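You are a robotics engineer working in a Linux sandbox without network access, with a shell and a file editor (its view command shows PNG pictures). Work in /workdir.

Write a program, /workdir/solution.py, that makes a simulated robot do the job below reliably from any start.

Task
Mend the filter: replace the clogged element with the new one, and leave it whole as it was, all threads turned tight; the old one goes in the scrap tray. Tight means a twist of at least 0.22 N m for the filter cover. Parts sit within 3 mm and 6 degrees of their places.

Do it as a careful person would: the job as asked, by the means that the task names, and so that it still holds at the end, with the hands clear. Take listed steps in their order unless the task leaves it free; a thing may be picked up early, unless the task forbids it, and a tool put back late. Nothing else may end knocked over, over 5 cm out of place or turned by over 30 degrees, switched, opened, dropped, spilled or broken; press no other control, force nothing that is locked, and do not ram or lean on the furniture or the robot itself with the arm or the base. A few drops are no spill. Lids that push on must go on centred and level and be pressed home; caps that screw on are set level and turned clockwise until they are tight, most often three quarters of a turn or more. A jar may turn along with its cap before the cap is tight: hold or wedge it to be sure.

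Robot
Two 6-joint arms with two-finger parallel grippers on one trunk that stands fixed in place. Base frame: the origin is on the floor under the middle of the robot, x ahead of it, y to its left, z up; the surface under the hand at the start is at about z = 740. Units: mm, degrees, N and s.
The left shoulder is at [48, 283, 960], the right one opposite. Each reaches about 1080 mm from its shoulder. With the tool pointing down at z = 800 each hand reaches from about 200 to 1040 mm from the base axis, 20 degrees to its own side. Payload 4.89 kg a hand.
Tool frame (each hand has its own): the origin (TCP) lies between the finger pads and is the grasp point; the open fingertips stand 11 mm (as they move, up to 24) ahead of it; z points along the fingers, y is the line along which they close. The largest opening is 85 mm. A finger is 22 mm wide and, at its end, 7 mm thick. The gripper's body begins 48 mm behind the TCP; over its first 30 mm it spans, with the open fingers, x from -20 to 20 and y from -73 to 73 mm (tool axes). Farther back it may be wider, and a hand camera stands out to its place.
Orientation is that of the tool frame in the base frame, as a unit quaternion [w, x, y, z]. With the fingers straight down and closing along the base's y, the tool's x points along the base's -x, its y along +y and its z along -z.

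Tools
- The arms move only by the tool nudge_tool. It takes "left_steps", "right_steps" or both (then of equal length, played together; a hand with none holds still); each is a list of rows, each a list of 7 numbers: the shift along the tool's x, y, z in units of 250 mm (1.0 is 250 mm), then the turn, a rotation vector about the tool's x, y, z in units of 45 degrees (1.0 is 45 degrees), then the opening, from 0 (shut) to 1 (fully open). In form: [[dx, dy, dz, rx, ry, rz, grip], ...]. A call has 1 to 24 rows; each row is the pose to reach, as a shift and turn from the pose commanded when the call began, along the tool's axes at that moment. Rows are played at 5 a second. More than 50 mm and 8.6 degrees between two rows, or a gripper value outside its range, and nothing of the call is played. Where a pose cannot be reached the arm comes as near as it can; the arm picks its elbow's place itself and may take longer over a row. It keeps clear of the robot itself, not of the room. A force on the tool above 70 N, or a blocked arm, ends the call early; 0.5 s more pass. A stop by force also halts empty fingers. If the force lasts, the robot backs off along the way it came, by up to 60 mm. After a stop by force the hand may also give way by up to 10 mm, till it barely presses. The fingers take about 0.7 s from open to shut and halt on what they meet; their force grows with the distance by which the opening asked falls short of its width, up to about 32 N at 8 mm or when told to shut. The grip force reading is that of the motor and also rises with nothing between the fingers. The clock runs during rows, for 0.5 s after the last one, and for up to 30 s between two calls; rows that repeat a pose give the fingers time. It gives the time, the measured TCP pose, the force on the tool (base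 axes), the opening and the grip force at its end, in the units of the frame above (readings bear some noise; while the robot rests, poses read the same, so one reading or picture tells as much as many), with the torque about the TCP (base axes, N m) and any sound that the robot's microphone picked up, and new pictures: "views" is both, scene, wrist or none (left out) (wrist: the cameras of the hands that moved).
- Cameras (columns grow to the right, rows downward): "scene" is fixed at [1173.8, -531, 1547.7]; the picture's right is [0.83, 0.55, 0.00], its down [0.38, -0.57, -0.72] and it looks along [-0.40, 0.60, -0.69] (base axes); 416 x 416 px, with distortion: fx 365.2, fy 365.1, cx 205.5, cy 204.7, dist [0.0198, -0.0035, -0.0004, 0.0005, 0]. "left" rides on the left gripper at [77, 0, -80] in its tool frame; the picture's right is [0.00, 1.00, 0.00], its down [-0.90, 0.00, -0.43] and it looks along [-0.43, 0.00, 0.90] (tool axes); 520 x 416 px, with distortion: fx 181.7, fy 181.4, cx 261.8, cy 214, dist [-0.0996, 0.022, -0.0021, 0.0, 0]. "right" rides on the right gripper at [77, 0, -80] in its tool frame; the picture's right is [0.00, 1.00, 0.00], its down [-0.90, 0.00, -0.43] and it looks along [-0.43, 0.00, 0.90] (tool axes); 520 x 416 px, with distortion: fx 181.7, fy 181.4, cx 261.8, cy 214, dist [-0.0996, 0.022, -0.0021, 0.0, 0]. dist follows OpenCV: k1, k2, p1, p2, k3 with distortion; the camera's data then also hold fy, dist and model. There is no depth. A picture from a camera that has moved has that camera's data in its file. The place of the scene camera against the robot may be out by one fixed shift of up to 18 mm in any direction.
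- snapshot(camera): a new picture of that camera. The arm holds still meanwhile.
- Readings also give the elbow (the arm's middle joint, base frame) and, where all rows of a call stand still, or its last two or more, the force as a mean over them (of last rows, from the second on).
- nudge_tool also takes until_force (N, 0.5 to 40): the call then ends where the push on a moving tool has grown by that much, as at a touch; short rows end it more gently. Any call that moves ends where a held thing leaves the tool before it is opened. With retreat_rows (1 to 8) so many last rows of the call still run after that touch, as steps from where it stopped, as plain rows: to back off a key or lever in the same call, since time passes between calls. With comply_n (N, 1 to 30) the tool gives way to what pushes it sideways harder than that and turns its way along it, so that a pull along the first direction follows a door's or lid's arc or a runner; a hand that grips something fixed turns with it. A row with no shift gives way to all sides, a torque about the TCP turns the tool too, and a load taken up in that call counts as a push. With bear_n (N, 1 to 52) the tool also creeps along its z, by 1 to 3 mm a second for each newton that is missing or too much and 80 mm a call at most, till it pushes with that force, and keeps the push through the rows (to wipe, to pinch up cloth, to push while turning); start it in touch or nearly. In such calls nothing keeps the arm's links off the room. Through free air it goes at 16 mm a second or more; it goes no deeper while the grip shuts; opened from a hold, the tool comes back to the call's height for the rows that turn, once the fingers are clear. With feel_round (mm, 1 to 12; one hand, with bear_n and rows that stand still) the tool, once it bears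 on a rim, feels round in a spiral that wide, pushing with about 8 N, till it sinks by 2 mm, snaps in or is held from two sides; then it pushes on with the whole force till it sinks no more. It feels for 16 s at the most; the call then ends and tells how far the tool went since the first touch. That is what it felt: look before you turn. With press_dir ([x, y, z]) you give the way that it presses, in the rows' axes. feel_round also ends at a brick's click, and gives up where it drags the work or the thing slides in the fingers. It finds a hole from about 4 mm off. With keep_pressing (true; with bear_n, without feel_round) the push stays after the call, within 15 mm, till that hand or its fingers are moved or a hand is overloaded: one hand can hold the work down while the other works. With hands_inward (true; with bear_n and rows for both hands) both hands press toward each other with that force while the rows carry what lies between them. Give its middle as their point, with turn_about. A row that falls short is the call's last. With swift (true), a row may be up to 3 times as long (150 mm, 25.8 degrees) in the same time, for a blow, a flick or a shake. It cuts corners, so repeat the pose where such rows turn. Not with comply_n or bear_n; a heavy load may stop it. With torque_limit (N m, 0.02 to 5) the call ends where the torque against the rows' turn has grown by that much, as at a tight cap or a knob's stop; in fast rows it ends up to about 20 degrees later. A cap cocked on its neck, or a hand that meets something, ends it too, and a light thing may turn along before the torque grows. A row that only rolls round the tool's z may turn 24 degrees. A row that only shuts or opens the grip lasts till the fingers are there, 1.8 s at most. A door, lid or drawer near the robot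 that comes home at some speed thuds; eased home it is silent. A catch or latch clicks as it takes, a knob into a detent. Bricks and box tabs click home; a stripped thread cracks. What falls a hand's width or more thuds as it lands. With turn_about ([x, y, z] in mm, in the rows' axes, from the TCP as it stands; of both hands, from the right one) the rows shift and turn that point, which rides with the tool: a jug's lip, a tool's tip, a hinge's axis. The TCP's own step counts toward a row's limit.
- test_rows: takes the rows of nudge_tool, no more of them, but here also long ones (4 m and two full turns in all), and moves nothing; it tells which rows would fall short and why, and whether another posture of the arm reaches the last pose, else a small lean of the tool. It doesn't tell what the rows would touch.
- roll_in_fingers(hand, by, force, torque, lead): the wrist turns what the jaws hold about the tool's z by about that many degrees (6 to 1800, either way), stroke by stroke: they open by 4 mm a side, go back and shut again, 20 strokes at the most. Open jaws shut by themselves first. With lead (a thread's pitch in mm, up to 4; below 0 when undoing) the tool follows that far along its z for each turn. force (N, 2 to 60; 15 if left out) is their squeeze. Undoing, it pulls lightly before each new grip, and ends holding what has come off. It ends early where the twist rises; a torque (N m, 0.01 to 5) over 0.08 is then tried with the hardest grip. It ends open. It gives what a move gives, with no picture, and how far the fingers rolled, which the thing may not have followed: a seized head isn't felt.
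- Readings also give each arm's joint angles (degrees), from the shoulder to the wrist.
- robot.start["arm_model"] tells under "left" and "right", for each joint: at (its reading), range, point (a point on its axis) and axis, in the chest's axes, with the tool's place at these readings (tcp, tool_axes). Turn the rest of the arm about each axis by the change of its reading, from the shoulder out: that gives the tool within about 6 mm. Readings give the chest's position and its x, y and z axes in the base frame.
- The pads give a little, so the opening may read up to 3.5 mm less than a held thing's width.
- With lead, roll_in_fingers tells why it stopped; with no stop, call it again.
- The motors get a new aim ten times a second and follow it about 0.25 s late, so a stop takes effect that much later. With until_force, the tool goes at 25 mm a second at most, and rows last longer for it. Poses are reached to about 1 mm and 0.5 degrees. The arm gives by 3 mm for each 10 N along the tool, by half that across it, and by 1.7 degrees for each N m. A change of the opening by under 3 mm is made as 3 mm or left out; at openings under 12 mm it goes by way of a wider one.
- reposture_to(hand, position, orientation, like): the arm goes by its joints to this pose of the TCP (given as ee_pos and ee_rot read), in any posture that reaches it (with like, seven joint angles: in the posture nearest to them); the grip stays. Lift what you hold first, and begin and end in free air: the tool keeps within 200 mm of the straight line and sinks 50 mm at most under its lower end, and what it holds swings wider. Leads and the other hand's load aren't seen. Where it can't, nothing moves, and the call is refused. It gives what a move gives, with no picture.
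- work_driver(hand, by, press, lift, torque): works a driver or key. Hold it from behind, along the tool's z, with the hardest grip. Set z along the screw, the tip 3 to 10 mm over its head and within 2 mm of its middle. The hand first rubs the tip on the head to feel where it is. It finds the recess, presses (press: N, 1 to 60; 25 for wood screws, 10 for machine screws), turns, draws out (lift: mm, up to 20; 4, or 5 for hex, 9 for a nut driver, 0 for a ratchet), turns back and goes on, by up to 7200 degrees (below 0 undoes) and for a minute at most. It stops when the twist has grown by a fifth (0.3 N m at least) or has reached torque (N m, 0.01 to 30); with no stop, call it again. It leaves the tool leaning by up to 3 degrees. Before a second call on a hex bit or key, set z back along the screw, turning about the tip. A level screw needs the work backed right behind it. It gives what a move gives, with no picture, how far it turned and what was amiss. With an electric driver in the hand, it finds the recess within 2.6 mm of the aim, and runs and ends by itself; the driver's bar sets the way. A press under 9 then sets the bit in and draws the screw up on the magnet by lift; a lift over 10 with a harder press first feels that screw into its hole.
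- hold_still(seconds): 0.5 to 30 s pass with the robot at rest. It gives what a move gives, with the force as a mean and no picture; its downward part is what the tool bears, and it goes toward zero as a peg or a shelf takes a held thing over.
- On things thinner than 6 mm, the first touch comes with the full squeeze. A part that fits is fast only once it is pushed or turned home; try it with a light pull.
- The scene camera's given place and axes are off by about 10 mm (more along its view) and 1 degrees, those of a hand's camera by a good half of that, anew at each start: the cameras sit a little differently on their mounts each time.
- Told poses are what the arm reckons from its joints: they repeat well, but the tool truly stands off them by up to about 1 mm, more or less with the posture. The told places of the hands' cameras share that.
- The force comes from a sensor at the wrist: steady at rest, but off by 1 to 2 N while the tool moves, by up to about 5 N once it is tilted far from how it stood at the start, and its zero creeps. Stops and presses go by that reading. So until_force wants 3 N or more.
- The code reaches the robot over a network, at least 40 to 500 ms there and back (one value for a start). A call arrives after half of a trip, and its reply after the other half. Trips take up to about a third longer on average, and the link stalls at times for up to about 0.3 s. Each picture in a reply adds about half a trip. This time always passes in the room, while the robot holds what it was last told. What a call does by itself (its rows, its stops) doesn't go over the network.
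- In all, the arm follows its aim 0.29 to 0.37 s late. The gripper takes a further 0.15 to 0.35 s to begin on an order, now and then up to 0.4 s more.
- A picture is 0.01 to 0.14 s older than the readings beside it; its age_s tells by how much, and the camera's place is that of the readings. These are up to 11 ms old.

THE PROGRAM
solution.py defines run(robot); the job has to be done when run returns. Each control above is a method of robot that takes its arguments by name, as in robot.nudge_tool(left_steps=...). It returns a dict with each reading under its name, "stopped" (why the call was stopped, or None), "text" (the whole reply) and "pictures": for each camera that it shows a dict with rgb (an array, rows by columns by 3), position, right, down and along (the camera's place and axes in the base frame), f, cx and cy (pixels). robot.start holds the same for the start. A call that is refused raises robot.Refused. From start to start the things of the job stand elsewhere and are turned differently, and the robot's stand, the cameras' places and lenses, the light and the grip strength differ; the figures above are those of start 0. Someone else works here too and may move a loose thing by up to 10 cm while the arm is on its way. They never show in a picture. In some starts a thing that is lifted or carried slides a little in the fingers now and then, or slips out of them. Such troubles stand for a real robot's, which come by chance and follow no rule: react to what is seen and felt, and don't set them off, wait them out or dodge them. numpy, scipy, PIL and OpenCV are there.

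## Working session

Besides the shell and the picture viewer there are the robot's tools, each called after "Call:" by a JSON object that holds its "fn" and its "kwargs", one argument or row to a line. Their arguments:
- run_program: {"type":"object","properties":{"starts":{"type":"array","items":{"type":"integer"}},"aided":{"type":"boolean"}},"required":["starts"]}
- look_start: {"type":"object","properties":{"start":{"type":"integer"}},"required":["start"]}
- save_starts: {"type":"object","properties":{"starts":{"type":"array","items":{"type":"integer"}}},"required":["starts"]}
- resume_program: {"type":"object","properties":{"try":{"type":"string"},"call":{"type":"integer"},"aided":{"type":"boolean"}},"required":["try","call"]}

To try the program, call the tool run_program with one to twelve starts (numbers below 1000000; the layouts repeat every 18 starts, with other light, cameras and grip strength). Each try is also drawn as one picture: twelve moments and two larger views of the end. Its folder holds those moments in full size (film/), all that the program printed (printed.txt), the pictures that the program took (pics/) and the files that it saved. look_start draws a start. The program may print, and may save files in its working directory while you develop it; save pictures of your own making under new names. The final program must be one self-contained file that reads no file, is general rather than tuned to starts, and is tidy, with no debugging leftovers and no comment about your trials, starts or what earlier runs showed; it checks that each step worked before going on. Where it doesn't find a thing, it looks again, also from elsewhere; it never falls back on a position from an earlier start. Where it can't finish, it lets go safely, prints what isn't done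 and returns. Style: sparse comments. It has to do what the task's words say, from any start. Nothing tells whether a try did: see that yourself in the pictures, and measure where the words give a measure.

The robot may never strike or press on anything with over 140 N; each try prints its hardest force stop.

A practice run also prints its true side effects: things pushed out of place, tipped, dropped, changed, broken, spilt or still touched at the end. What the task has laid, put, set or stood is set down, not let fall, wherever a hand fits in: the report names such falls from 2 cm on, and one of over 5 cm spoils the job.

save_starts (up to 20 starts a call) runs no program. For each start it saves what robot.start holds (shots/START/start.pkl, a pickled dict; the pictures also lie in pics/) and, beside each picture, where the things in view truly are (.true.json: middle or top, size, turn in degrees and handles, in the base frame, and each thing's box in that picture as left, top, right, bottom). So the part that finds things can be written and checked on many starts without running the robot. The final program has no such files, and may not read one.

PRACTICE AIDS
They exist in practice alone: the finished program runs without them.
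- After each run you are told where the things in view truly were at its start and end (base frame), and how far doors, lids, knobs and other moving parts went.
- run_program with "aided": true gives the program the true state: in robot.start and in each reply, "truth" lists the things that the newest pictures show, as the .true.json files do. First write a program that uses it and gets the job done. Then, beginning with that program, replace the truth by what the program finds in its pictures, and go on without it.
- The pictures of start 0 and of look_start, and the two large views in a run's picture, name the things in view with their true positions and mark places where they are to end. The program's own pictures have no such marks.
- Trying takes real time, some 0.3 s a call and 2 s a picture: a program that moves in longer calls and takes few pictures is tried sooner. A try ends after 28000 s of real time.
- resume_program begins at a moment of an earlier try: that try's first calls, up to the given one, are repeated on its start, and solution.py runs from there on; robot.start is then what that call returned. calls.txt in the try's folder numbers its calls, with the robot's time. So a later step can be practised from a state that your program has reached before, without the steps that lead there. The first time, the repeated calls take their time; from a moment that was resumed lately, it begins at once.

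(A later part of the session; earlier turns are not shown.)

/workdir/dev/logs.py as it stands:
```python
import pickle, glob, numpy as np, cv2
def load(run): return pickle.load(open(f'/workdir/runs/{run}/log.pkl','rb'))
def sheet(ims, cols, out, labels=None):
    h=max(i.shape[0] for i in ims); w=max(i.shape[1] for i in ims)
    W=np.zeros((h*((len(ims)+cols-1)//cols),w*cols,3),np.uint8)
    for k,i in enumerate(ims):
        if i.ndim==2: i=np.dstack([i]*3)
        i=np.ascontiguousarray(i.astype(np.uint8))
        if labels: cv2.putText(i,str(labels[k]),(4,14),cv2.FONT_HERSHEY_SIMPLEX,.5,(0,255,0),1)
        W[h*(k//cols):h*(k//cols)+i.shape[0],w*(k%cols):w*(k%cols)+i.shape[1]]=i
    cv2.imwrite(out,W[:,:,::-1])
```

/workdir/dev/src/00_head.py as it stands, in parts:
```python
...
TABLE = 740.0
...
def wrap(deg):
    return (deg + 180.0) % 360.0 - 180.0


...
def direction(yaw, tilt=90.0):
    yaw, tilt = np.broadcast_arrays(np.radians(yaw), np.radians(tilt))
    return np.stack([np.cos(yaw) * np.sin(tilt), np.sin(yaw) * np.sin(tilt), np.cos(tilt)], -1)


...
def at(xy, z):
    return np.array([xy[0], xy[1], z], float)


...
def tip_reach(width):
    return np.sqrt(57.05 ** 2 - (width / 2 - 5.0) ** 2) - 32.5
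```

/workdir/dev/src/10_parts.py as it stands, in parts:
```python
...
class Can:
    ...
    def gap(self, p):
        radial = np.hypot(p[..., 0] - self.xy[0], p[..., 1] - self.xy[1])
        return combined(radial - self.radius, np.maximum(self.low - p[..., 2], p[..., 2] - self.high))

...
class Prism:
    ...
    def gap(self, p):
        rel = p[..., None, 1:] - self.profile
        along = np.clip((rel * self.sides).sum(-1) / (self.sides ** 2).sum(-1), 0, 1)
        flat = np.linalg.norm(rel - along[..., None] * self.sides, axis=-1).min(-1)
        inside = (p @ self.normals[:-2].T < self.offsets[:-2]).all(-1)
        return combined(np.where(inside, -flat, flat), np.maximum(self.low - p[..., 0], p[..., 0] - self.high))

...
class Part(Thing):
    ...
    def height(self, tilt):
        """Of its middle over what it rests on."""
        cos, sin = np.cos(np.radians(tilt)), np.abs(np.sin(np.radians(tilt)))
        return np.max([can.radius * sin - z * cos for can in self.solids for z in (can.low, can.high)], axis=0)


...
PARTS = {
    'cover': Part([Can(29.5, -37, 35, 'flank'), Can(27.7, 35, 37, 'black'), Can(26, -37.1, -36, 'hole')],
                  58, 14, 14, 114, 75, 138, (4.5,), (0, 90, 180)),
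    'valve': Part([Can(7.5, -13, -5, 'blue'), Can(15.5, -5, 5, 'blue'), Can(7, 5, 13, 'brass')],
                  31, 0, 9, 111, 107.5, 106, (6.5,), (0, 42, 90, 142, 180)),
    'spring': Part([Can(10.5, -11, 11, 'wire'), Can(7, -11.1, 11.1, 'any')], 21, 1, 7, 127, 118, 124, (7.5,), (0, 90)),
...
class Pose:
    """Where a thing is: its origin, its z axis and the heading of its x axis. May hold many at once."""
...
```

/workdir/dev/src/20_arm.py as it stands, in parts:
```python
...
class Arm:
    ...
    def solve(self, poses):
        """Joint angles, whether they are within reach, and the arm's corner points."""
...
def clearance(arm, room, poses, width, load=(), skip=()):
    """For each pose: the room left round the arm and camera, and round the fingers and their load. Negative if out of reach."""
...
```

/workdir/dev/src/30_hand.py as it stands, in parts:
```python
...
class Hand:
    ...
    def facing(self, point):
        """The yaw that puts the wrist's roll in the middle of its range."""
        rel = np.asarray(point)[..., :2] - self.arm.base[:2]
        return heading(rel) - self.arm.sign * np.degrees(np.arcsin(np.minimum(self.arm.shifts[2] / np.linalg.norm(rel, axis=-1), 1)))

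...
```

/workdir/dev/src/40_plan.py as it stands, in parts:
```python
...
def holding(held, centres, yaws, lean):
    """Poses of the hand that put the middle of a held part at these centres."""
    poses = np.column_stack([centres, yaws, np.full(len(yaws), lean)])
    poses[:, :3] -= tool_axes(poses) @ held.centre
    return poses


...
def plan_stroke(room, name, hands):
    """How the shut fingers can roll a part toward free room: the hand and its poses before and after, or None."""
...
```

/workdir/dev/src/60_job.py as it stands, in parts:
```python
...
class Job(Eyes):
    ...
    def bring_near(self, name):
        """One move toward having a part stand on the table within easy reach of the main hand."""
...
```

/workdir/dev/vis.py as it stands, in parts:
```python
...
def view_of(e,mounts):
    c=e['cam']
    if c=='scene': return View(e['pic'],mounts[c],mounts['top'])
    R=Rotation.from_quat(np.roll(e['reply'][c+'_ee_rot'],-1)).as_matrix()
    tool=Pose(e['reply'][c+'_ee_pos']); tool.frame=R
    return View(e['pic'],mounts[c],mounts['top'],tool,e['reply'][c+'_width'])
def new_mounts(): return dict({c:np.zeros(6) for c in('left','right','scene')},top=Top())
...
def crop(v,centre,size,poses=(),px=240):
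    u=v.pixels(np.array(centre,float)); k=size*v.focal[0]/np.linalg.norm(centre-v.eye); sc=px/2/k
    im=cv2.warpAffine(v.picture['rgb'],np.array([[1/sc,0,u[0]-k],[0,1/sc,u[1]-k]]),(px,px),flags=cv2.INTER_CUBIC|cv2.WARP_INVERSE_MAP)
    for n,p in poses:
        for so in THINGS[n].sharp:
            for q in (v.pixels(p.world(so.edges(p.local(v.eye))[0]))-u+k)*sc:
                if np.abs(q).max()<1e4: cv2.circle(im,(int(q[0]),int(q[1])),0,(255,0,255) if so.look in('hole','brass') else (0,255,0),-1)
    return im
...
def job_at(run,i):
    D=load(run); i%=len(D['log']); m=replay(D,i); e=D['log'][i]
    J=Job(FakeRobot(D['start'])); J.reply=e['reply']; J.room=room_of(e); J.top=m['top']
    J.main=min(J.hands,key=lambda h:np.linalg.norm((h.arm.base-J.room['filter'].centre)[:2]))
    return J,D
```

View /workdir/runs/038_start111/film.png

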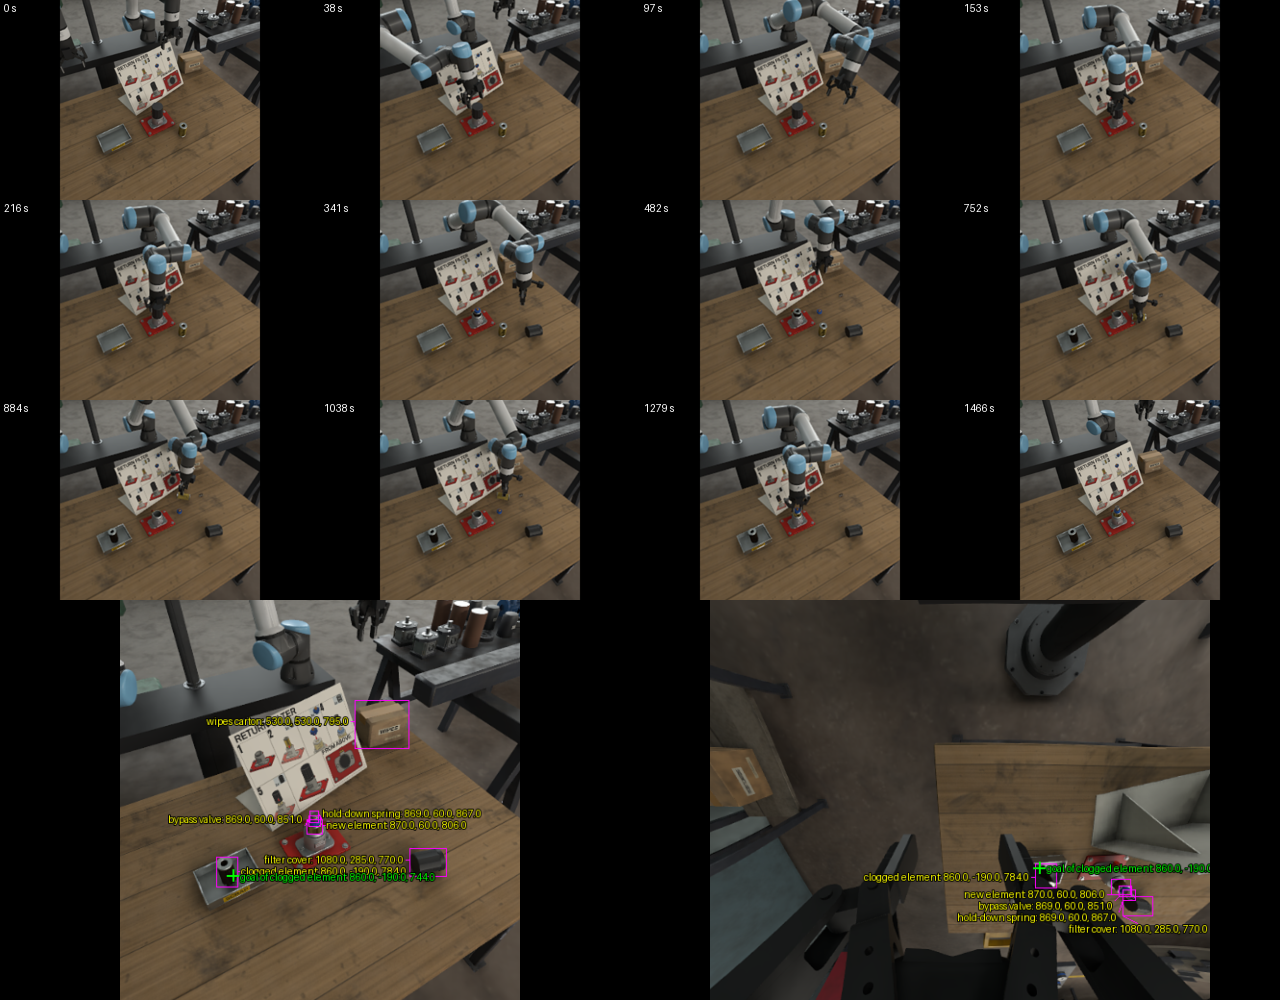

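```bash
cd /workdir/dev; cat > t_a.py <<'E'
from vis import *
J,D=job_at('038_start111',-1); h=J.hands[0]; a=h.arm
print(a.base,a.upper,a.fore,a.shifts,a.wrist,a.tool,a.range, J.room['cover'].centre, J.room['leaflet'].centre, J.room['leaflet'].yaw)
top=J.room['cover'].centre+[0,0,30]
for lean in (0,20,35,50,60,70,-20,-40,-60,-75):
    yaws=h.facing(top)+np.arange(-180,180,15.)
    P=holding(Pose([10*np.sign(lean),0,tip_reach(0.)]),np.tile(top,(len(yaws),1)),yaws,lean)
    j,ok,_=a.solve(P); c=clearance(a,J.room,P,0.,skip=('cover',))
    print(lean,[(int(y-h.facing(top)),int(b),int(x)) for y,o,b,x in zip(yaws,ok,j[:,2],c[0]) if o])
inw=J.top.inward; xs=J.top.cells[inw>0]; print(xs.min(0),xs.max(0))
E
python t_a.py
```

```text
[ 60.1 420.  960.2] 424.988980211702 392.0416184769937 (np.float64(138.01715000000002), np.float64(7.0194600000000005), np.float64(134.03523)) 100.01083000000008 241.96137 [[-170.  170.]
 [ -95.  112.]
 [   2.  164.]
 [ -66.  273.]
 [-170.  170.]
 [-175.  175.]] [1079.48  285.34  769.5 ] [716.81 176.06 740.  ] 103.08997985227852
0 []
20 []
35 [(-30, 23, -20), (-15, 28, -2), (0, 27, 1), (15, 21, -4)]
50 [(-45, 30, -34), (-30, 40, -6), (-15, 43, 9), (0, 43, 16), (15, 37, -6), (30, 24, -37)]
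60 [(-45, 33, -47), (-30, 42, -24), (-15, 47, -5), (0, 46, 3), (15, 39, -19), (30, 25, -52)]
70 [(-45, 27, -58), (-30, 40, -52), (-15, 45, -31), (0, 45, -16), (15, 37, -31), (30, 17, -61)]
-20 []
-40 [(-165, 28, 2), (135, 19, -41), (150, 31, -8), (165, 35, 7)]
-60 [(-165, 39, -19), (-150, 25, -52), (135, 33, -47), (150, 42, -24), (165, 47, -5)]
-75 [(135, 20, -61), (150, 36, -60)]
[ 430. -540.  740.] [1310.  650.  740.]
```

```bash
cd /workdir; grep -h "element.*true t1[0-9][0-9]\|spring.*true t1[0-9][0-9]" runs/*/trace.txt | cut -c1-140 | head -20; grep -l "spring.*true t1[78][0-9]\|new element.*true t1[78][0-9]" runs/*/trace.txt
```

```text
  507       confirm new element: new element: [729.5 197.4 780.1] t0 off [ 0.5 -0.6  0.1] true t180 q 0.85 0.89
  513       confirm new element: new element: [729.6 197.7 780.1] t0 off [ 0.6 -0.3  0.1] true t180 q 0.82 0.81
  594     confirm new element: new element: [820.4  60.  806.4] t0 off [0.4 0.  0.4] true t180 q 0.46 0.20
  473       confirm new element: new element: [ 910.3 -242.2  780.1] t0 off [ 0.3 -2.2  0.1] true t180 q 0.87 0.63
  481       confirm new element: new element: [ 910.4 -240.7  780.1] t0 off [ 0.4 -0.7  0.1] true t180 q 0.82 0.80
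  546     confirm new element: new element: [819.8 -90.5 806.5] t0 off [-0.2 -0.5  0.5] true t180 q 0.45 0.20
 1198   spot spring: [805.9  58.6 757.6] t0 off [183.9 257.6   6.6] true t180 0.40 0.69
 1218   spot spring: [ 622.  -200.2  750.5] t90 h-171 off [-0.  -1.2 -0.5] true t180 0.97 0.95
 1233     spring: [ 622.5 -199.7  751.1] t0 off [ 0.5 -0.7  0.1] true t180
 1239       confirm spring: spring: [ 622.3 -199.6  751.1] t0 off [ 0.3 -0.6  0.1] true t180 q 0.68 1.09
  547     confirm new element: new element: [869.   61.6 806.2] t0 off [-1.   0.6  0.2] true t180 q 0.58 0.14
  527   spot old element: [877.8 -77.3 759.5] t90 h103 off [  5.8   3.7 -16.5] true t118 0.34 0.96
  538     spot old element: [873.1 -59.  780.1] t0 off [ 1.1 22.   4.1] true t118 0.33 0.51
  538     spot old element: [880.9 -73.6 759.5] t90 h-73 off [  8.9   7.4 -16.5] true t118 0.49 0.98
  809   spot new element: [931.6 206.9 780.1] t0 off [ 1.6 -0.1  0.1] true t180 0.78 0.82
  809   spot new element: [930.  206.2 780.1] t0 off [ 0.  -0.8  0.1] true t180 0.80 0.52
  828   new element: [930.4 207.1 780.1] t0 off [0.4 0.1 0.1] true t180
  836       confirm new element: new element: [930.6 207.2 780.1] t0 off [0.6 0.2 0.1] true t180 q 0.82 0.80
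 1128     confirm new element: new element: [871.1  60.5 806.5] t0 off [0.1 0.5 0.5] true t180 q 0.71 0.15
  403   spot old element: [ 862.7 -236.6  780.1] t0 off [-0.3 -1.6  0.1] true t180 0.80 0.80
runs/019_start10/trace.txt
runs/019_start7/trace.txt
runs/020_start12/trace.txt
runs/023_start0/trace.txt
runs/027_start14/trace.txt
runs/029_start16/trace.txt
```

```bash
cd /workdir/dev; cat > t_a.py <<'E'
from vis import *
ims=[]
for run in ('019_start10','027_start14','029_start16','023_start0','020_start12'):
    D=load(run); L=D['log']; m=new_mounts()
    for n in ('new element','hold-down spring'):
      if not any(e['truth'].get(n,{}).get('tilt',0)>170 for e in L): continue
      for want in (0,180):
        c=[(np.linalg.norm(e['pic']['position']-np.array(e['truth'][n]['centre'])),i) for i,e in enumerate(L) if n in e['truth'] and abs(e['truth'][n]['tilt']-want)<5 and e['truth'][n]['centre'][2]<785 and e['cam']!='scene' and e['reply'][e['cam']+'_width']>45]
        if c:
            e=L[min(c)[1]]; m[e['cam']][:]=e['mount']; ims.append(crop(view_of(e,m),np.array(e['truth'][n]['centre'])+[0,0,10*(n[0]=='n')],55 if n[0]=='n' else 25,[],400)); print(run,n,want,min(c))
sheet(ims[:8],4,'/tmp/a.png')
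E
python t_a.py
```

```text
019_start10 new element 0 (np.float64(162.2118984538434), 14)
019_start10 new element 180 (np.float64(154.15709519837225), 45)
027_start14 new element 0 (np.float64(162.1637752397248), 12)
027_start14 new element 180 (np.float64(169.01707014381714), 62)
029_start16 hold-down spring 0 (np.float64(147.73510077161757), 19)
029_start16 hold-down spring 180 (np.float64(150.01336607116048), 185)
023_start0 new element 0 (np.float64(167.46608611895124), 9)
020_start12 hold-down spring 0 (np.float64(132.20654295457544), 113)
020_start12 hold-down spring 180 (np.float64(142.52175272568044), 136)
```

View /tmp/a.png

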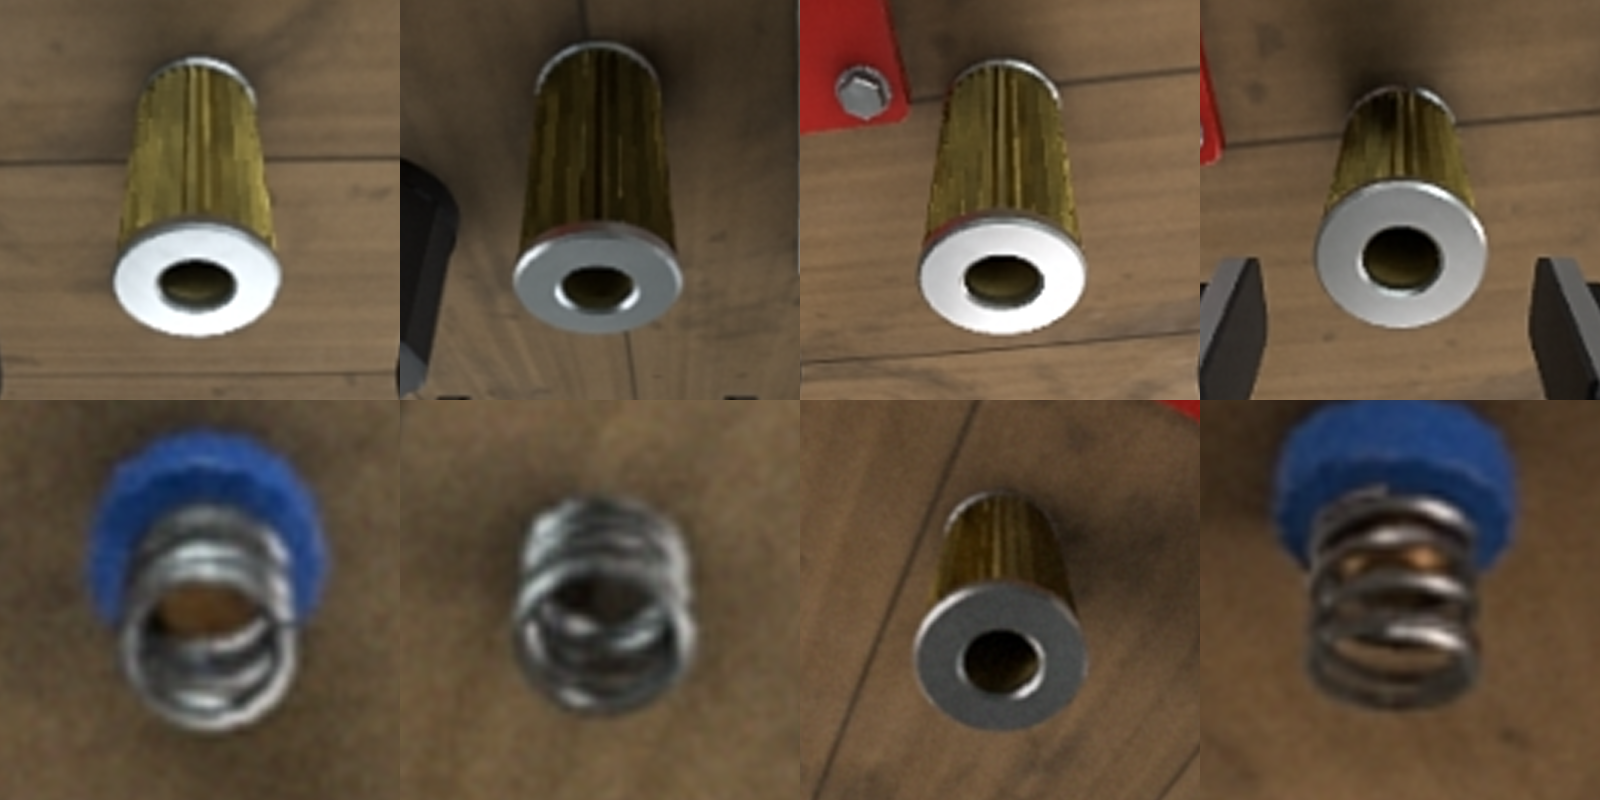

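```bash
cd /workdir/dev; cat > t_far.py <<'E'
from vis import *
import time
J,D=job_at('038_start111',-1); R=J.room
rng=np.random.default_rng(1)
class Done(Exception): pass
def take(name,move): raise Done()
J.take=take
for name in ('cover','new element'):
    out={}
    keep=R[name]
    for k in range(40):
        r=rng.uniform(920,1130); a=rng.uniform(-30,8); h=rng.uniform(0,360)
        c=at(J.hands[0].arm.base[:2]+r*direction(a)[:2],TABLE+PARTS[name].height(90))
        R[name]=Pose(c,direction(h)); 
        if R.gap(c[None],(name,))[0]<60: continue
        J.shifts[name]=0; res=[]
        def roll(n): res.append('stroke' if plan_stroke(R,n,J.hands) else 'none')
        J.roll_out=roll; t0=time.time()
        try: J.bring_near(name)
        except Done: res.append('move')
        out.setdefault(res[0],[]).append((int(r),int(abs(wrap(2*(h-a))/2)),round(time.time()-t0)))
    R[name]=keep
    for k,v in out.items(): print(name,k,len(v),sorted(v))
E
export OMP_NUM_THREADS=1; time python t_far.py
```

```text
Still running in the background as job /tmp/bash_jobs.1000/f8bb373e79d6 (pid 10487).
```

```bash
cat /tmp/bash_jobs.1000/f8bb373e79d6/stdout /tmp/bash_jobs.1000/f8bb373e79d6/stderr; cat /tmp/bash_jobs.1000/f8bb373e79d6/rc; ps aux | grep t_far | head
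```

```text
cover stroke 8 [(951, 64, 16), (965, 64, 13), (971, 76, 7), (989, 70, 7), (991, 80, 7), (1027, 45, 7), (1066, 19, 11), (1094, 35, 7)]
cover none 17 [(1008, 11, 13), (1026, 78, 7), (1044, 37, 10), (1065, 14, 11), (1071, 80, 7), (1072, 19, 9), (1083, 23, 7), (1085, 48, 7), (1093, 32, 7), (1093, 54, 7), (1100, 13, 7), (1102, 62, 8), (1107, 46, 7), (1119, 9, 7), (1121, 17, 7), (1122, 17, 7), (1129, 66, 8)]
cover move 7 [(925, 15, 0), (925, 24, 3), (928, 4, 0), (933, 47, 3), (942, 37, 0), (978, 4, 2), (1028, 70, 0)]
new element none 16 [(996, 10, 15), (1001, 37, 18), (1013, 7, 10), (1026, 73, 8), (1043, 79, 7), (1047, 46, 8), (1070, 67, 8), (1077, 88, 9), (1096, 6, 9), (1097, 2, 7), (1097, 70, 9), (1100, 38, 9), (1120, 61, 8), (1122, 58, 8), (1124, 74, 8), (1129, 34, 9)]
new element stroke 9 [(959, 81, 10), (962, 85, 9), (980, 89, 9), (985, 45, 15), (996, 34, 17), (1022, 69, 183), (1023, 84, 9), (1039, 6, 14), (1110, 41, 8)]
new element move 2 [(935, 7, 0), (984, 6, 4)]

real	10m59.483s
user	10m44.065s
sys	0m0.395s
0
agent    10512  0.0  0.0   4320  2584 ?        S    03:40   0:00 grep t_far
```

```bash
cd /workdir/dev; cat build.sh; wc -l src/*.py; cat src/40_plan.py
```

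```text
#!/bin/bash
# usage: build.sh [extra files appended]
cd /workdir
cat dev/src/{00_head,10_parts,20_arm,30_hand,40_plan,45_view,47_find,50_eyes,60_job}.py "$@" > solution.py
python -m pyflakes solution.py 2>/dev/null | head; python -c "import solution"; rm -rf __pycache__
   72 src/00_head.py
  245 src/10_parts.py
  135 src/20_arm.py
  145 src/30_hand.py
  147 src/40_plan.py
  209 src/45_view.py
  254 src/47_find.py
  192 src/50_eyes.py
  438 src/60_job.py
 1837 total


# ---------------------------------------------------------------- choosing grips

LEANS = np.array([0, 10, -10, 20, -20, 30, -30, 35, -40, -50, -55, -60], float)
ROLLS = np.arange(-165.0, 166.0, 15.0)


class Goals:
    """Where a part may be set down: rows of (x, y, cost), on a ground, at a tilt, and perhaps with its axis heading one way."""

    def __init__(self, spots, ground=TABLE, tilt=0.0, headings=None, floor=None, lift=45.0):
        self.spots, self.ground, self.tilt, self.headings = np.reshape(spots, (-1, 3)), ground, tilt, headings
        self.floor, self.lift = ground + 2 if floor is None else floor, lift


class Move:
    """How a hand takes a part and where it sets it down. It hovers and lifts by so much over the pick."""

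    def __init__(self, cost, hand, held, opening, pick, hover, lift, goals, spot, place):
        self.cost, self.hand, self.held, self.opening = cost, hand, held, opening
        self.pick, self.hover, self.lift = pick, hover, lift
        self.goals, self.spot, self.place = goals, spot, place


def holding(held, centres, yaws, lean):
    """Poses of the hand that put the middle of a held part at these centres."""
    poses = np.column_stack([centres, yaws, np.full(len(yaws), lean)])
    poses[:, :3] -= tool_axes(poses) @ held.centre
    return poses


def pitch(held):
    """How far a held part's axis is swung from pointing back along the fingers."""
    return np.degrees(np.arctan2(held.axis[0], -held.axis[2]))


def grasp(part, tilt, lean, ends):
    """The part as it lies in the hand. Its tilt counts toward the hand's yaw; ends are (room under its middle, tilt, lean)."""
    angle = np.radians(-tilt - lean)
    axis, along = np.array([np.sin(angle), 0.0, -np.cos(angle)]), part.grip * np.cos(angle)
    depth = min([part.depth] + [(under + along * np.cos(np.radians(t)) - 11 * abs(np.sin(np.radians(l)))) / np.cos(np.radians(l))
                                for under, t, l in ends])
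    return Pose((tip_reach(part.width) - depth) * UP - along * axis, axis) if depth > -1.5 else None


def comfort(hand, room, poses, height, width, load=(), skip=()):
    """Cost of the upright stretch over each pose: infinite where something is in the way."""
    rooms = np.full((2, len(poses)), 1e3)
    for share in (0.0, 1.0, 0.5):
        alive = (rooms[0] > 6) & (rooms[1] > 0.7)
        if alive.any():
            rooms[:, alive] = np.minimum(rooms[:, alive], clearance(hand.arm, room, raised(poses[alive], share * height), width, load, skip))
    cost = 4 * np.maximum(0, 30 - rooms[0]) + 4 * np.maximum(0, 14 - rooms[1]) + 0.15 * np.abs(poses[:, 3] - hand.facing(poses))
    return np.where((rooms[0] > 6) & (rooms[1] > 0.7), cost, np.inf)


def placings(hand, room, name, held, goals, lean, skip, flip=False):
    """Spots among the goals, poses of the hand that set the held part there, and their costs."""
    part, spots = PARTS[name], goals.spots
    if goals.headings is None:
        spots = np.repeat(spots, len(ROLLS[1::2]), 0)
        yaws = hand.facing(spots) + np.tile(ROLLS[1::2], len(goals.spots))
    else:
        yaws = hand.facing(spots) + wrap(goals.headings + 180 * flip - hand.facing(spots))
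    places = holding(held, np.column_stack([spots[:, :2], np.full(len(spots), goals.ground + part.height(goals.tilt))]), yaws, lean)
    return spots, places, spots[:, 2] + comfort(hand, room, raised(places, 1.5), max(goals.lift, 45.0), part.loose, [(name, held)], skip)


def plan_move(room, name, pose, goals, hands, leans, seated, riders, whim):
    """The easiest way for one hand to take a part and set it on one of the goals, or None. Whim blurs the costs, to try other ways."""
    part, best = PARTS[name], None
    plumb = min(pose.tilt, 180 - pose.tilt) < 4
    skip = (name, *riders)
    stack = skip + ('filter', *(n for n in PARTS if n in room and room.on_filter(n)))
    under = pose.centre[2] - TABLE - part.floor if seated else part.height(pose.tilt) - 2
    top = pose.centre[2] + part.height(180 - pose.tilt) + 14 * len(riders)
    lift = max(TABLE + part.mouth + 5 - pose.centre[2] + part.height(pose.tilt) if seated else 0.0, 10.0)
    end_under = goals.ground + part.height(goals.tilt) - goals.floor
    for lean, hand, sign in itertools.product(leans, hands, (1,) if pose.tilt < 4 else (1, -1)):
        tilt = sign * (180.0 * round(pose.tilt / 180) if plumb else pose.tilt)
        for end_tilt in {goals.tilt, -goals.tilt}:
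            end_lean = lean + tilt - end_tilt
            cost = 1.5 * (abs(lean) + abs(end_lean)) + 2 * (max(0, lean - 25) + max(0, end_lean - 25)) + 15 * hands.index(hand)
            if not LEANS.min() - 3 <= end_lean <= LEANS.max() + 3 or best and cost > best.cost:
                continue
            held = grasp(part, tilt, lean, [(under, tilt, lean), (end_under, end_tilt, end_lean)])
            if held is None:
                continue
            ahead = hand.facing(pose.centre)
            yaws = ahead + ROLLS if plumb else np.array([ahead + wrap(heading(sign * pose.axis) - ahead)])
            picks = holding(held, np.tile(pose.centre, (len(yaws), 1)), yaws, lean)
            lowest = picks[0, 2] - tip_reach(part.width) * np.cos(np.radians(lean)) - 11 * abs(np.sin(np.radians(lean)))
            hover = max(top + 14 - lowest, lift)
            openings = (min(85.0, part.width + 26.0), part.width + 12.0)
            pick_costs = np.array([comfort(hand, room, picks, hover, opening, skip=stack if seated else skip) for opening in openings])
            pick_costs += [[0.0], [25.0]] + whim * (np.random.rand() + np.random.rand(*pick_costs.shape))
            if not np.isfinite(pick_costs).any():
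                continue
            spots, places, place_cost = placings(hand, room, name, held, goals, end_lean, stack if goals.ground > TABLE + 20 else skip,
                                                 end_tilt < 0)
            place_cost += whim * np.random.rand(len(places))
            total = cost + pick_costs[..., None] + place_cost + 0.2 * np.abs(picks[:, None, 3] - places[:, 3])
            k, i, j = np.unravel_index(np.argmin(total), total.shape)
            if np.isfinite(total[k, i, j]) and (best is None or total[k, i, j] < best.cost):
                best = Move(total[k, i, j], hand, held, openings[k], picks[i], hover, lift, goals, spots[j], places[j])
    return best


def plan_stroke(room, name, hands):
    """How the shut fingers can roll a part toward free room: the hand and its poses before and after, or None."""
    part, pose, found = PARTS[name], room[name], []
    ways = heading(pose.axis) + (np.array([90.0, 270.0]) if 20 < pose.tilt < 160 else np.arange(0.0, 360.0, 45.0))
    ahead = pose.centre + 18.0 * direction(ways)
    reach = np.min([np.linalg.norm(ahead - hand.arm.base, axis=1) for hand in hands], 0)
    way = ways[np.argmax(np.minimum(room.gap(ahead, (name,)), 90) - np.maximum(reach - 880, 0)
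                         - 0.05 * np.linalg.norm(ahead - room['filter'].centre, axis=1))]
    skin = pose.world(part.corners)
    top = at(skin[skin[:, 2] > skin[:, 2].max() - 0.3].mean(0), pose.centre[2] + part.height(180 - pose.tilt))
    for hand, lean in itertools.product(hands, LEANS):
        yaws = hand.facing(top) + wrap(way + np.arange(0.0, 360.0, 30.0) - hand.facing(top))
        edge = Pose([10.0 * np.sign(lean), 0.0, tip_reach(0.0)])
        starts, ends = (holding(edge, np.tile(top + by * part.radius * direction(way), (len(yaws), 1)), yaws, lean) for by in (-0.25, 1.2))
        costs = 1.5 * abs(lean) + sum(comfort(hand, room, poses, 35.0, 0.0, skip=(name,)) for poses in (starts, ends))
        found += [(cost, hand, start, end) for cost, start, end in zip(costs, starts, ends) if np.isfinite(cost)]
    return min(found, key=lambda item: item[0])[1:] if found else None


def vantages(hand, room, point, distance, count, skip=(), lowest=TABLE):
    """The cost of so many free poses, turned well apart, that have a point in sight about this far ahead, and the poses."""
    back, lean, roll = np.array(list(itertools.product((0, 25, 60, 110, 180), (0, 15, -15, 30, -30, -45), ROLLS[1::2])), float).T
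    poses = np.column_stack([np.tile(point, (len(roll), 1)), hand.facing(point) + roll, lean])
    axes = tool_axes(poses)
    poses[:, :3] -= axes[..., 2] * (distance + back[:, None])
    sight = point + np.linspace(0.1, 1, 30)[:, None] * (poses[:, :3] + axes @ CAMERA - point)[:, None]
    costs = back + 2 * np.abs(lean) + 0.1 * np.abs(roll) + 300 * (room.gap(sight, skip).min(1) < 0)
    costs += 5 * np.maximum(0, 30 - hand.arm.solve(poses)[0][:, 2])
    costs[(np.min(clearance(hand.arm, room, poses, hand.opening), 0) < 15) | (poses[:, 2] < lowest)] = np.inf
    total, chosen = 0.0, []
    for _ in range(count):
        best = np.argmin(costs)
        total += min(costs[best], 1e4)
        if np.isfinite(costs[best]):
            chosen.append(poses[best])
        costs += 300 * np.maximum(0, 1 - np.abs(wrap(roll - roll[best])) / 110)
        costs[best] = np.inf
    return total, chosen
```

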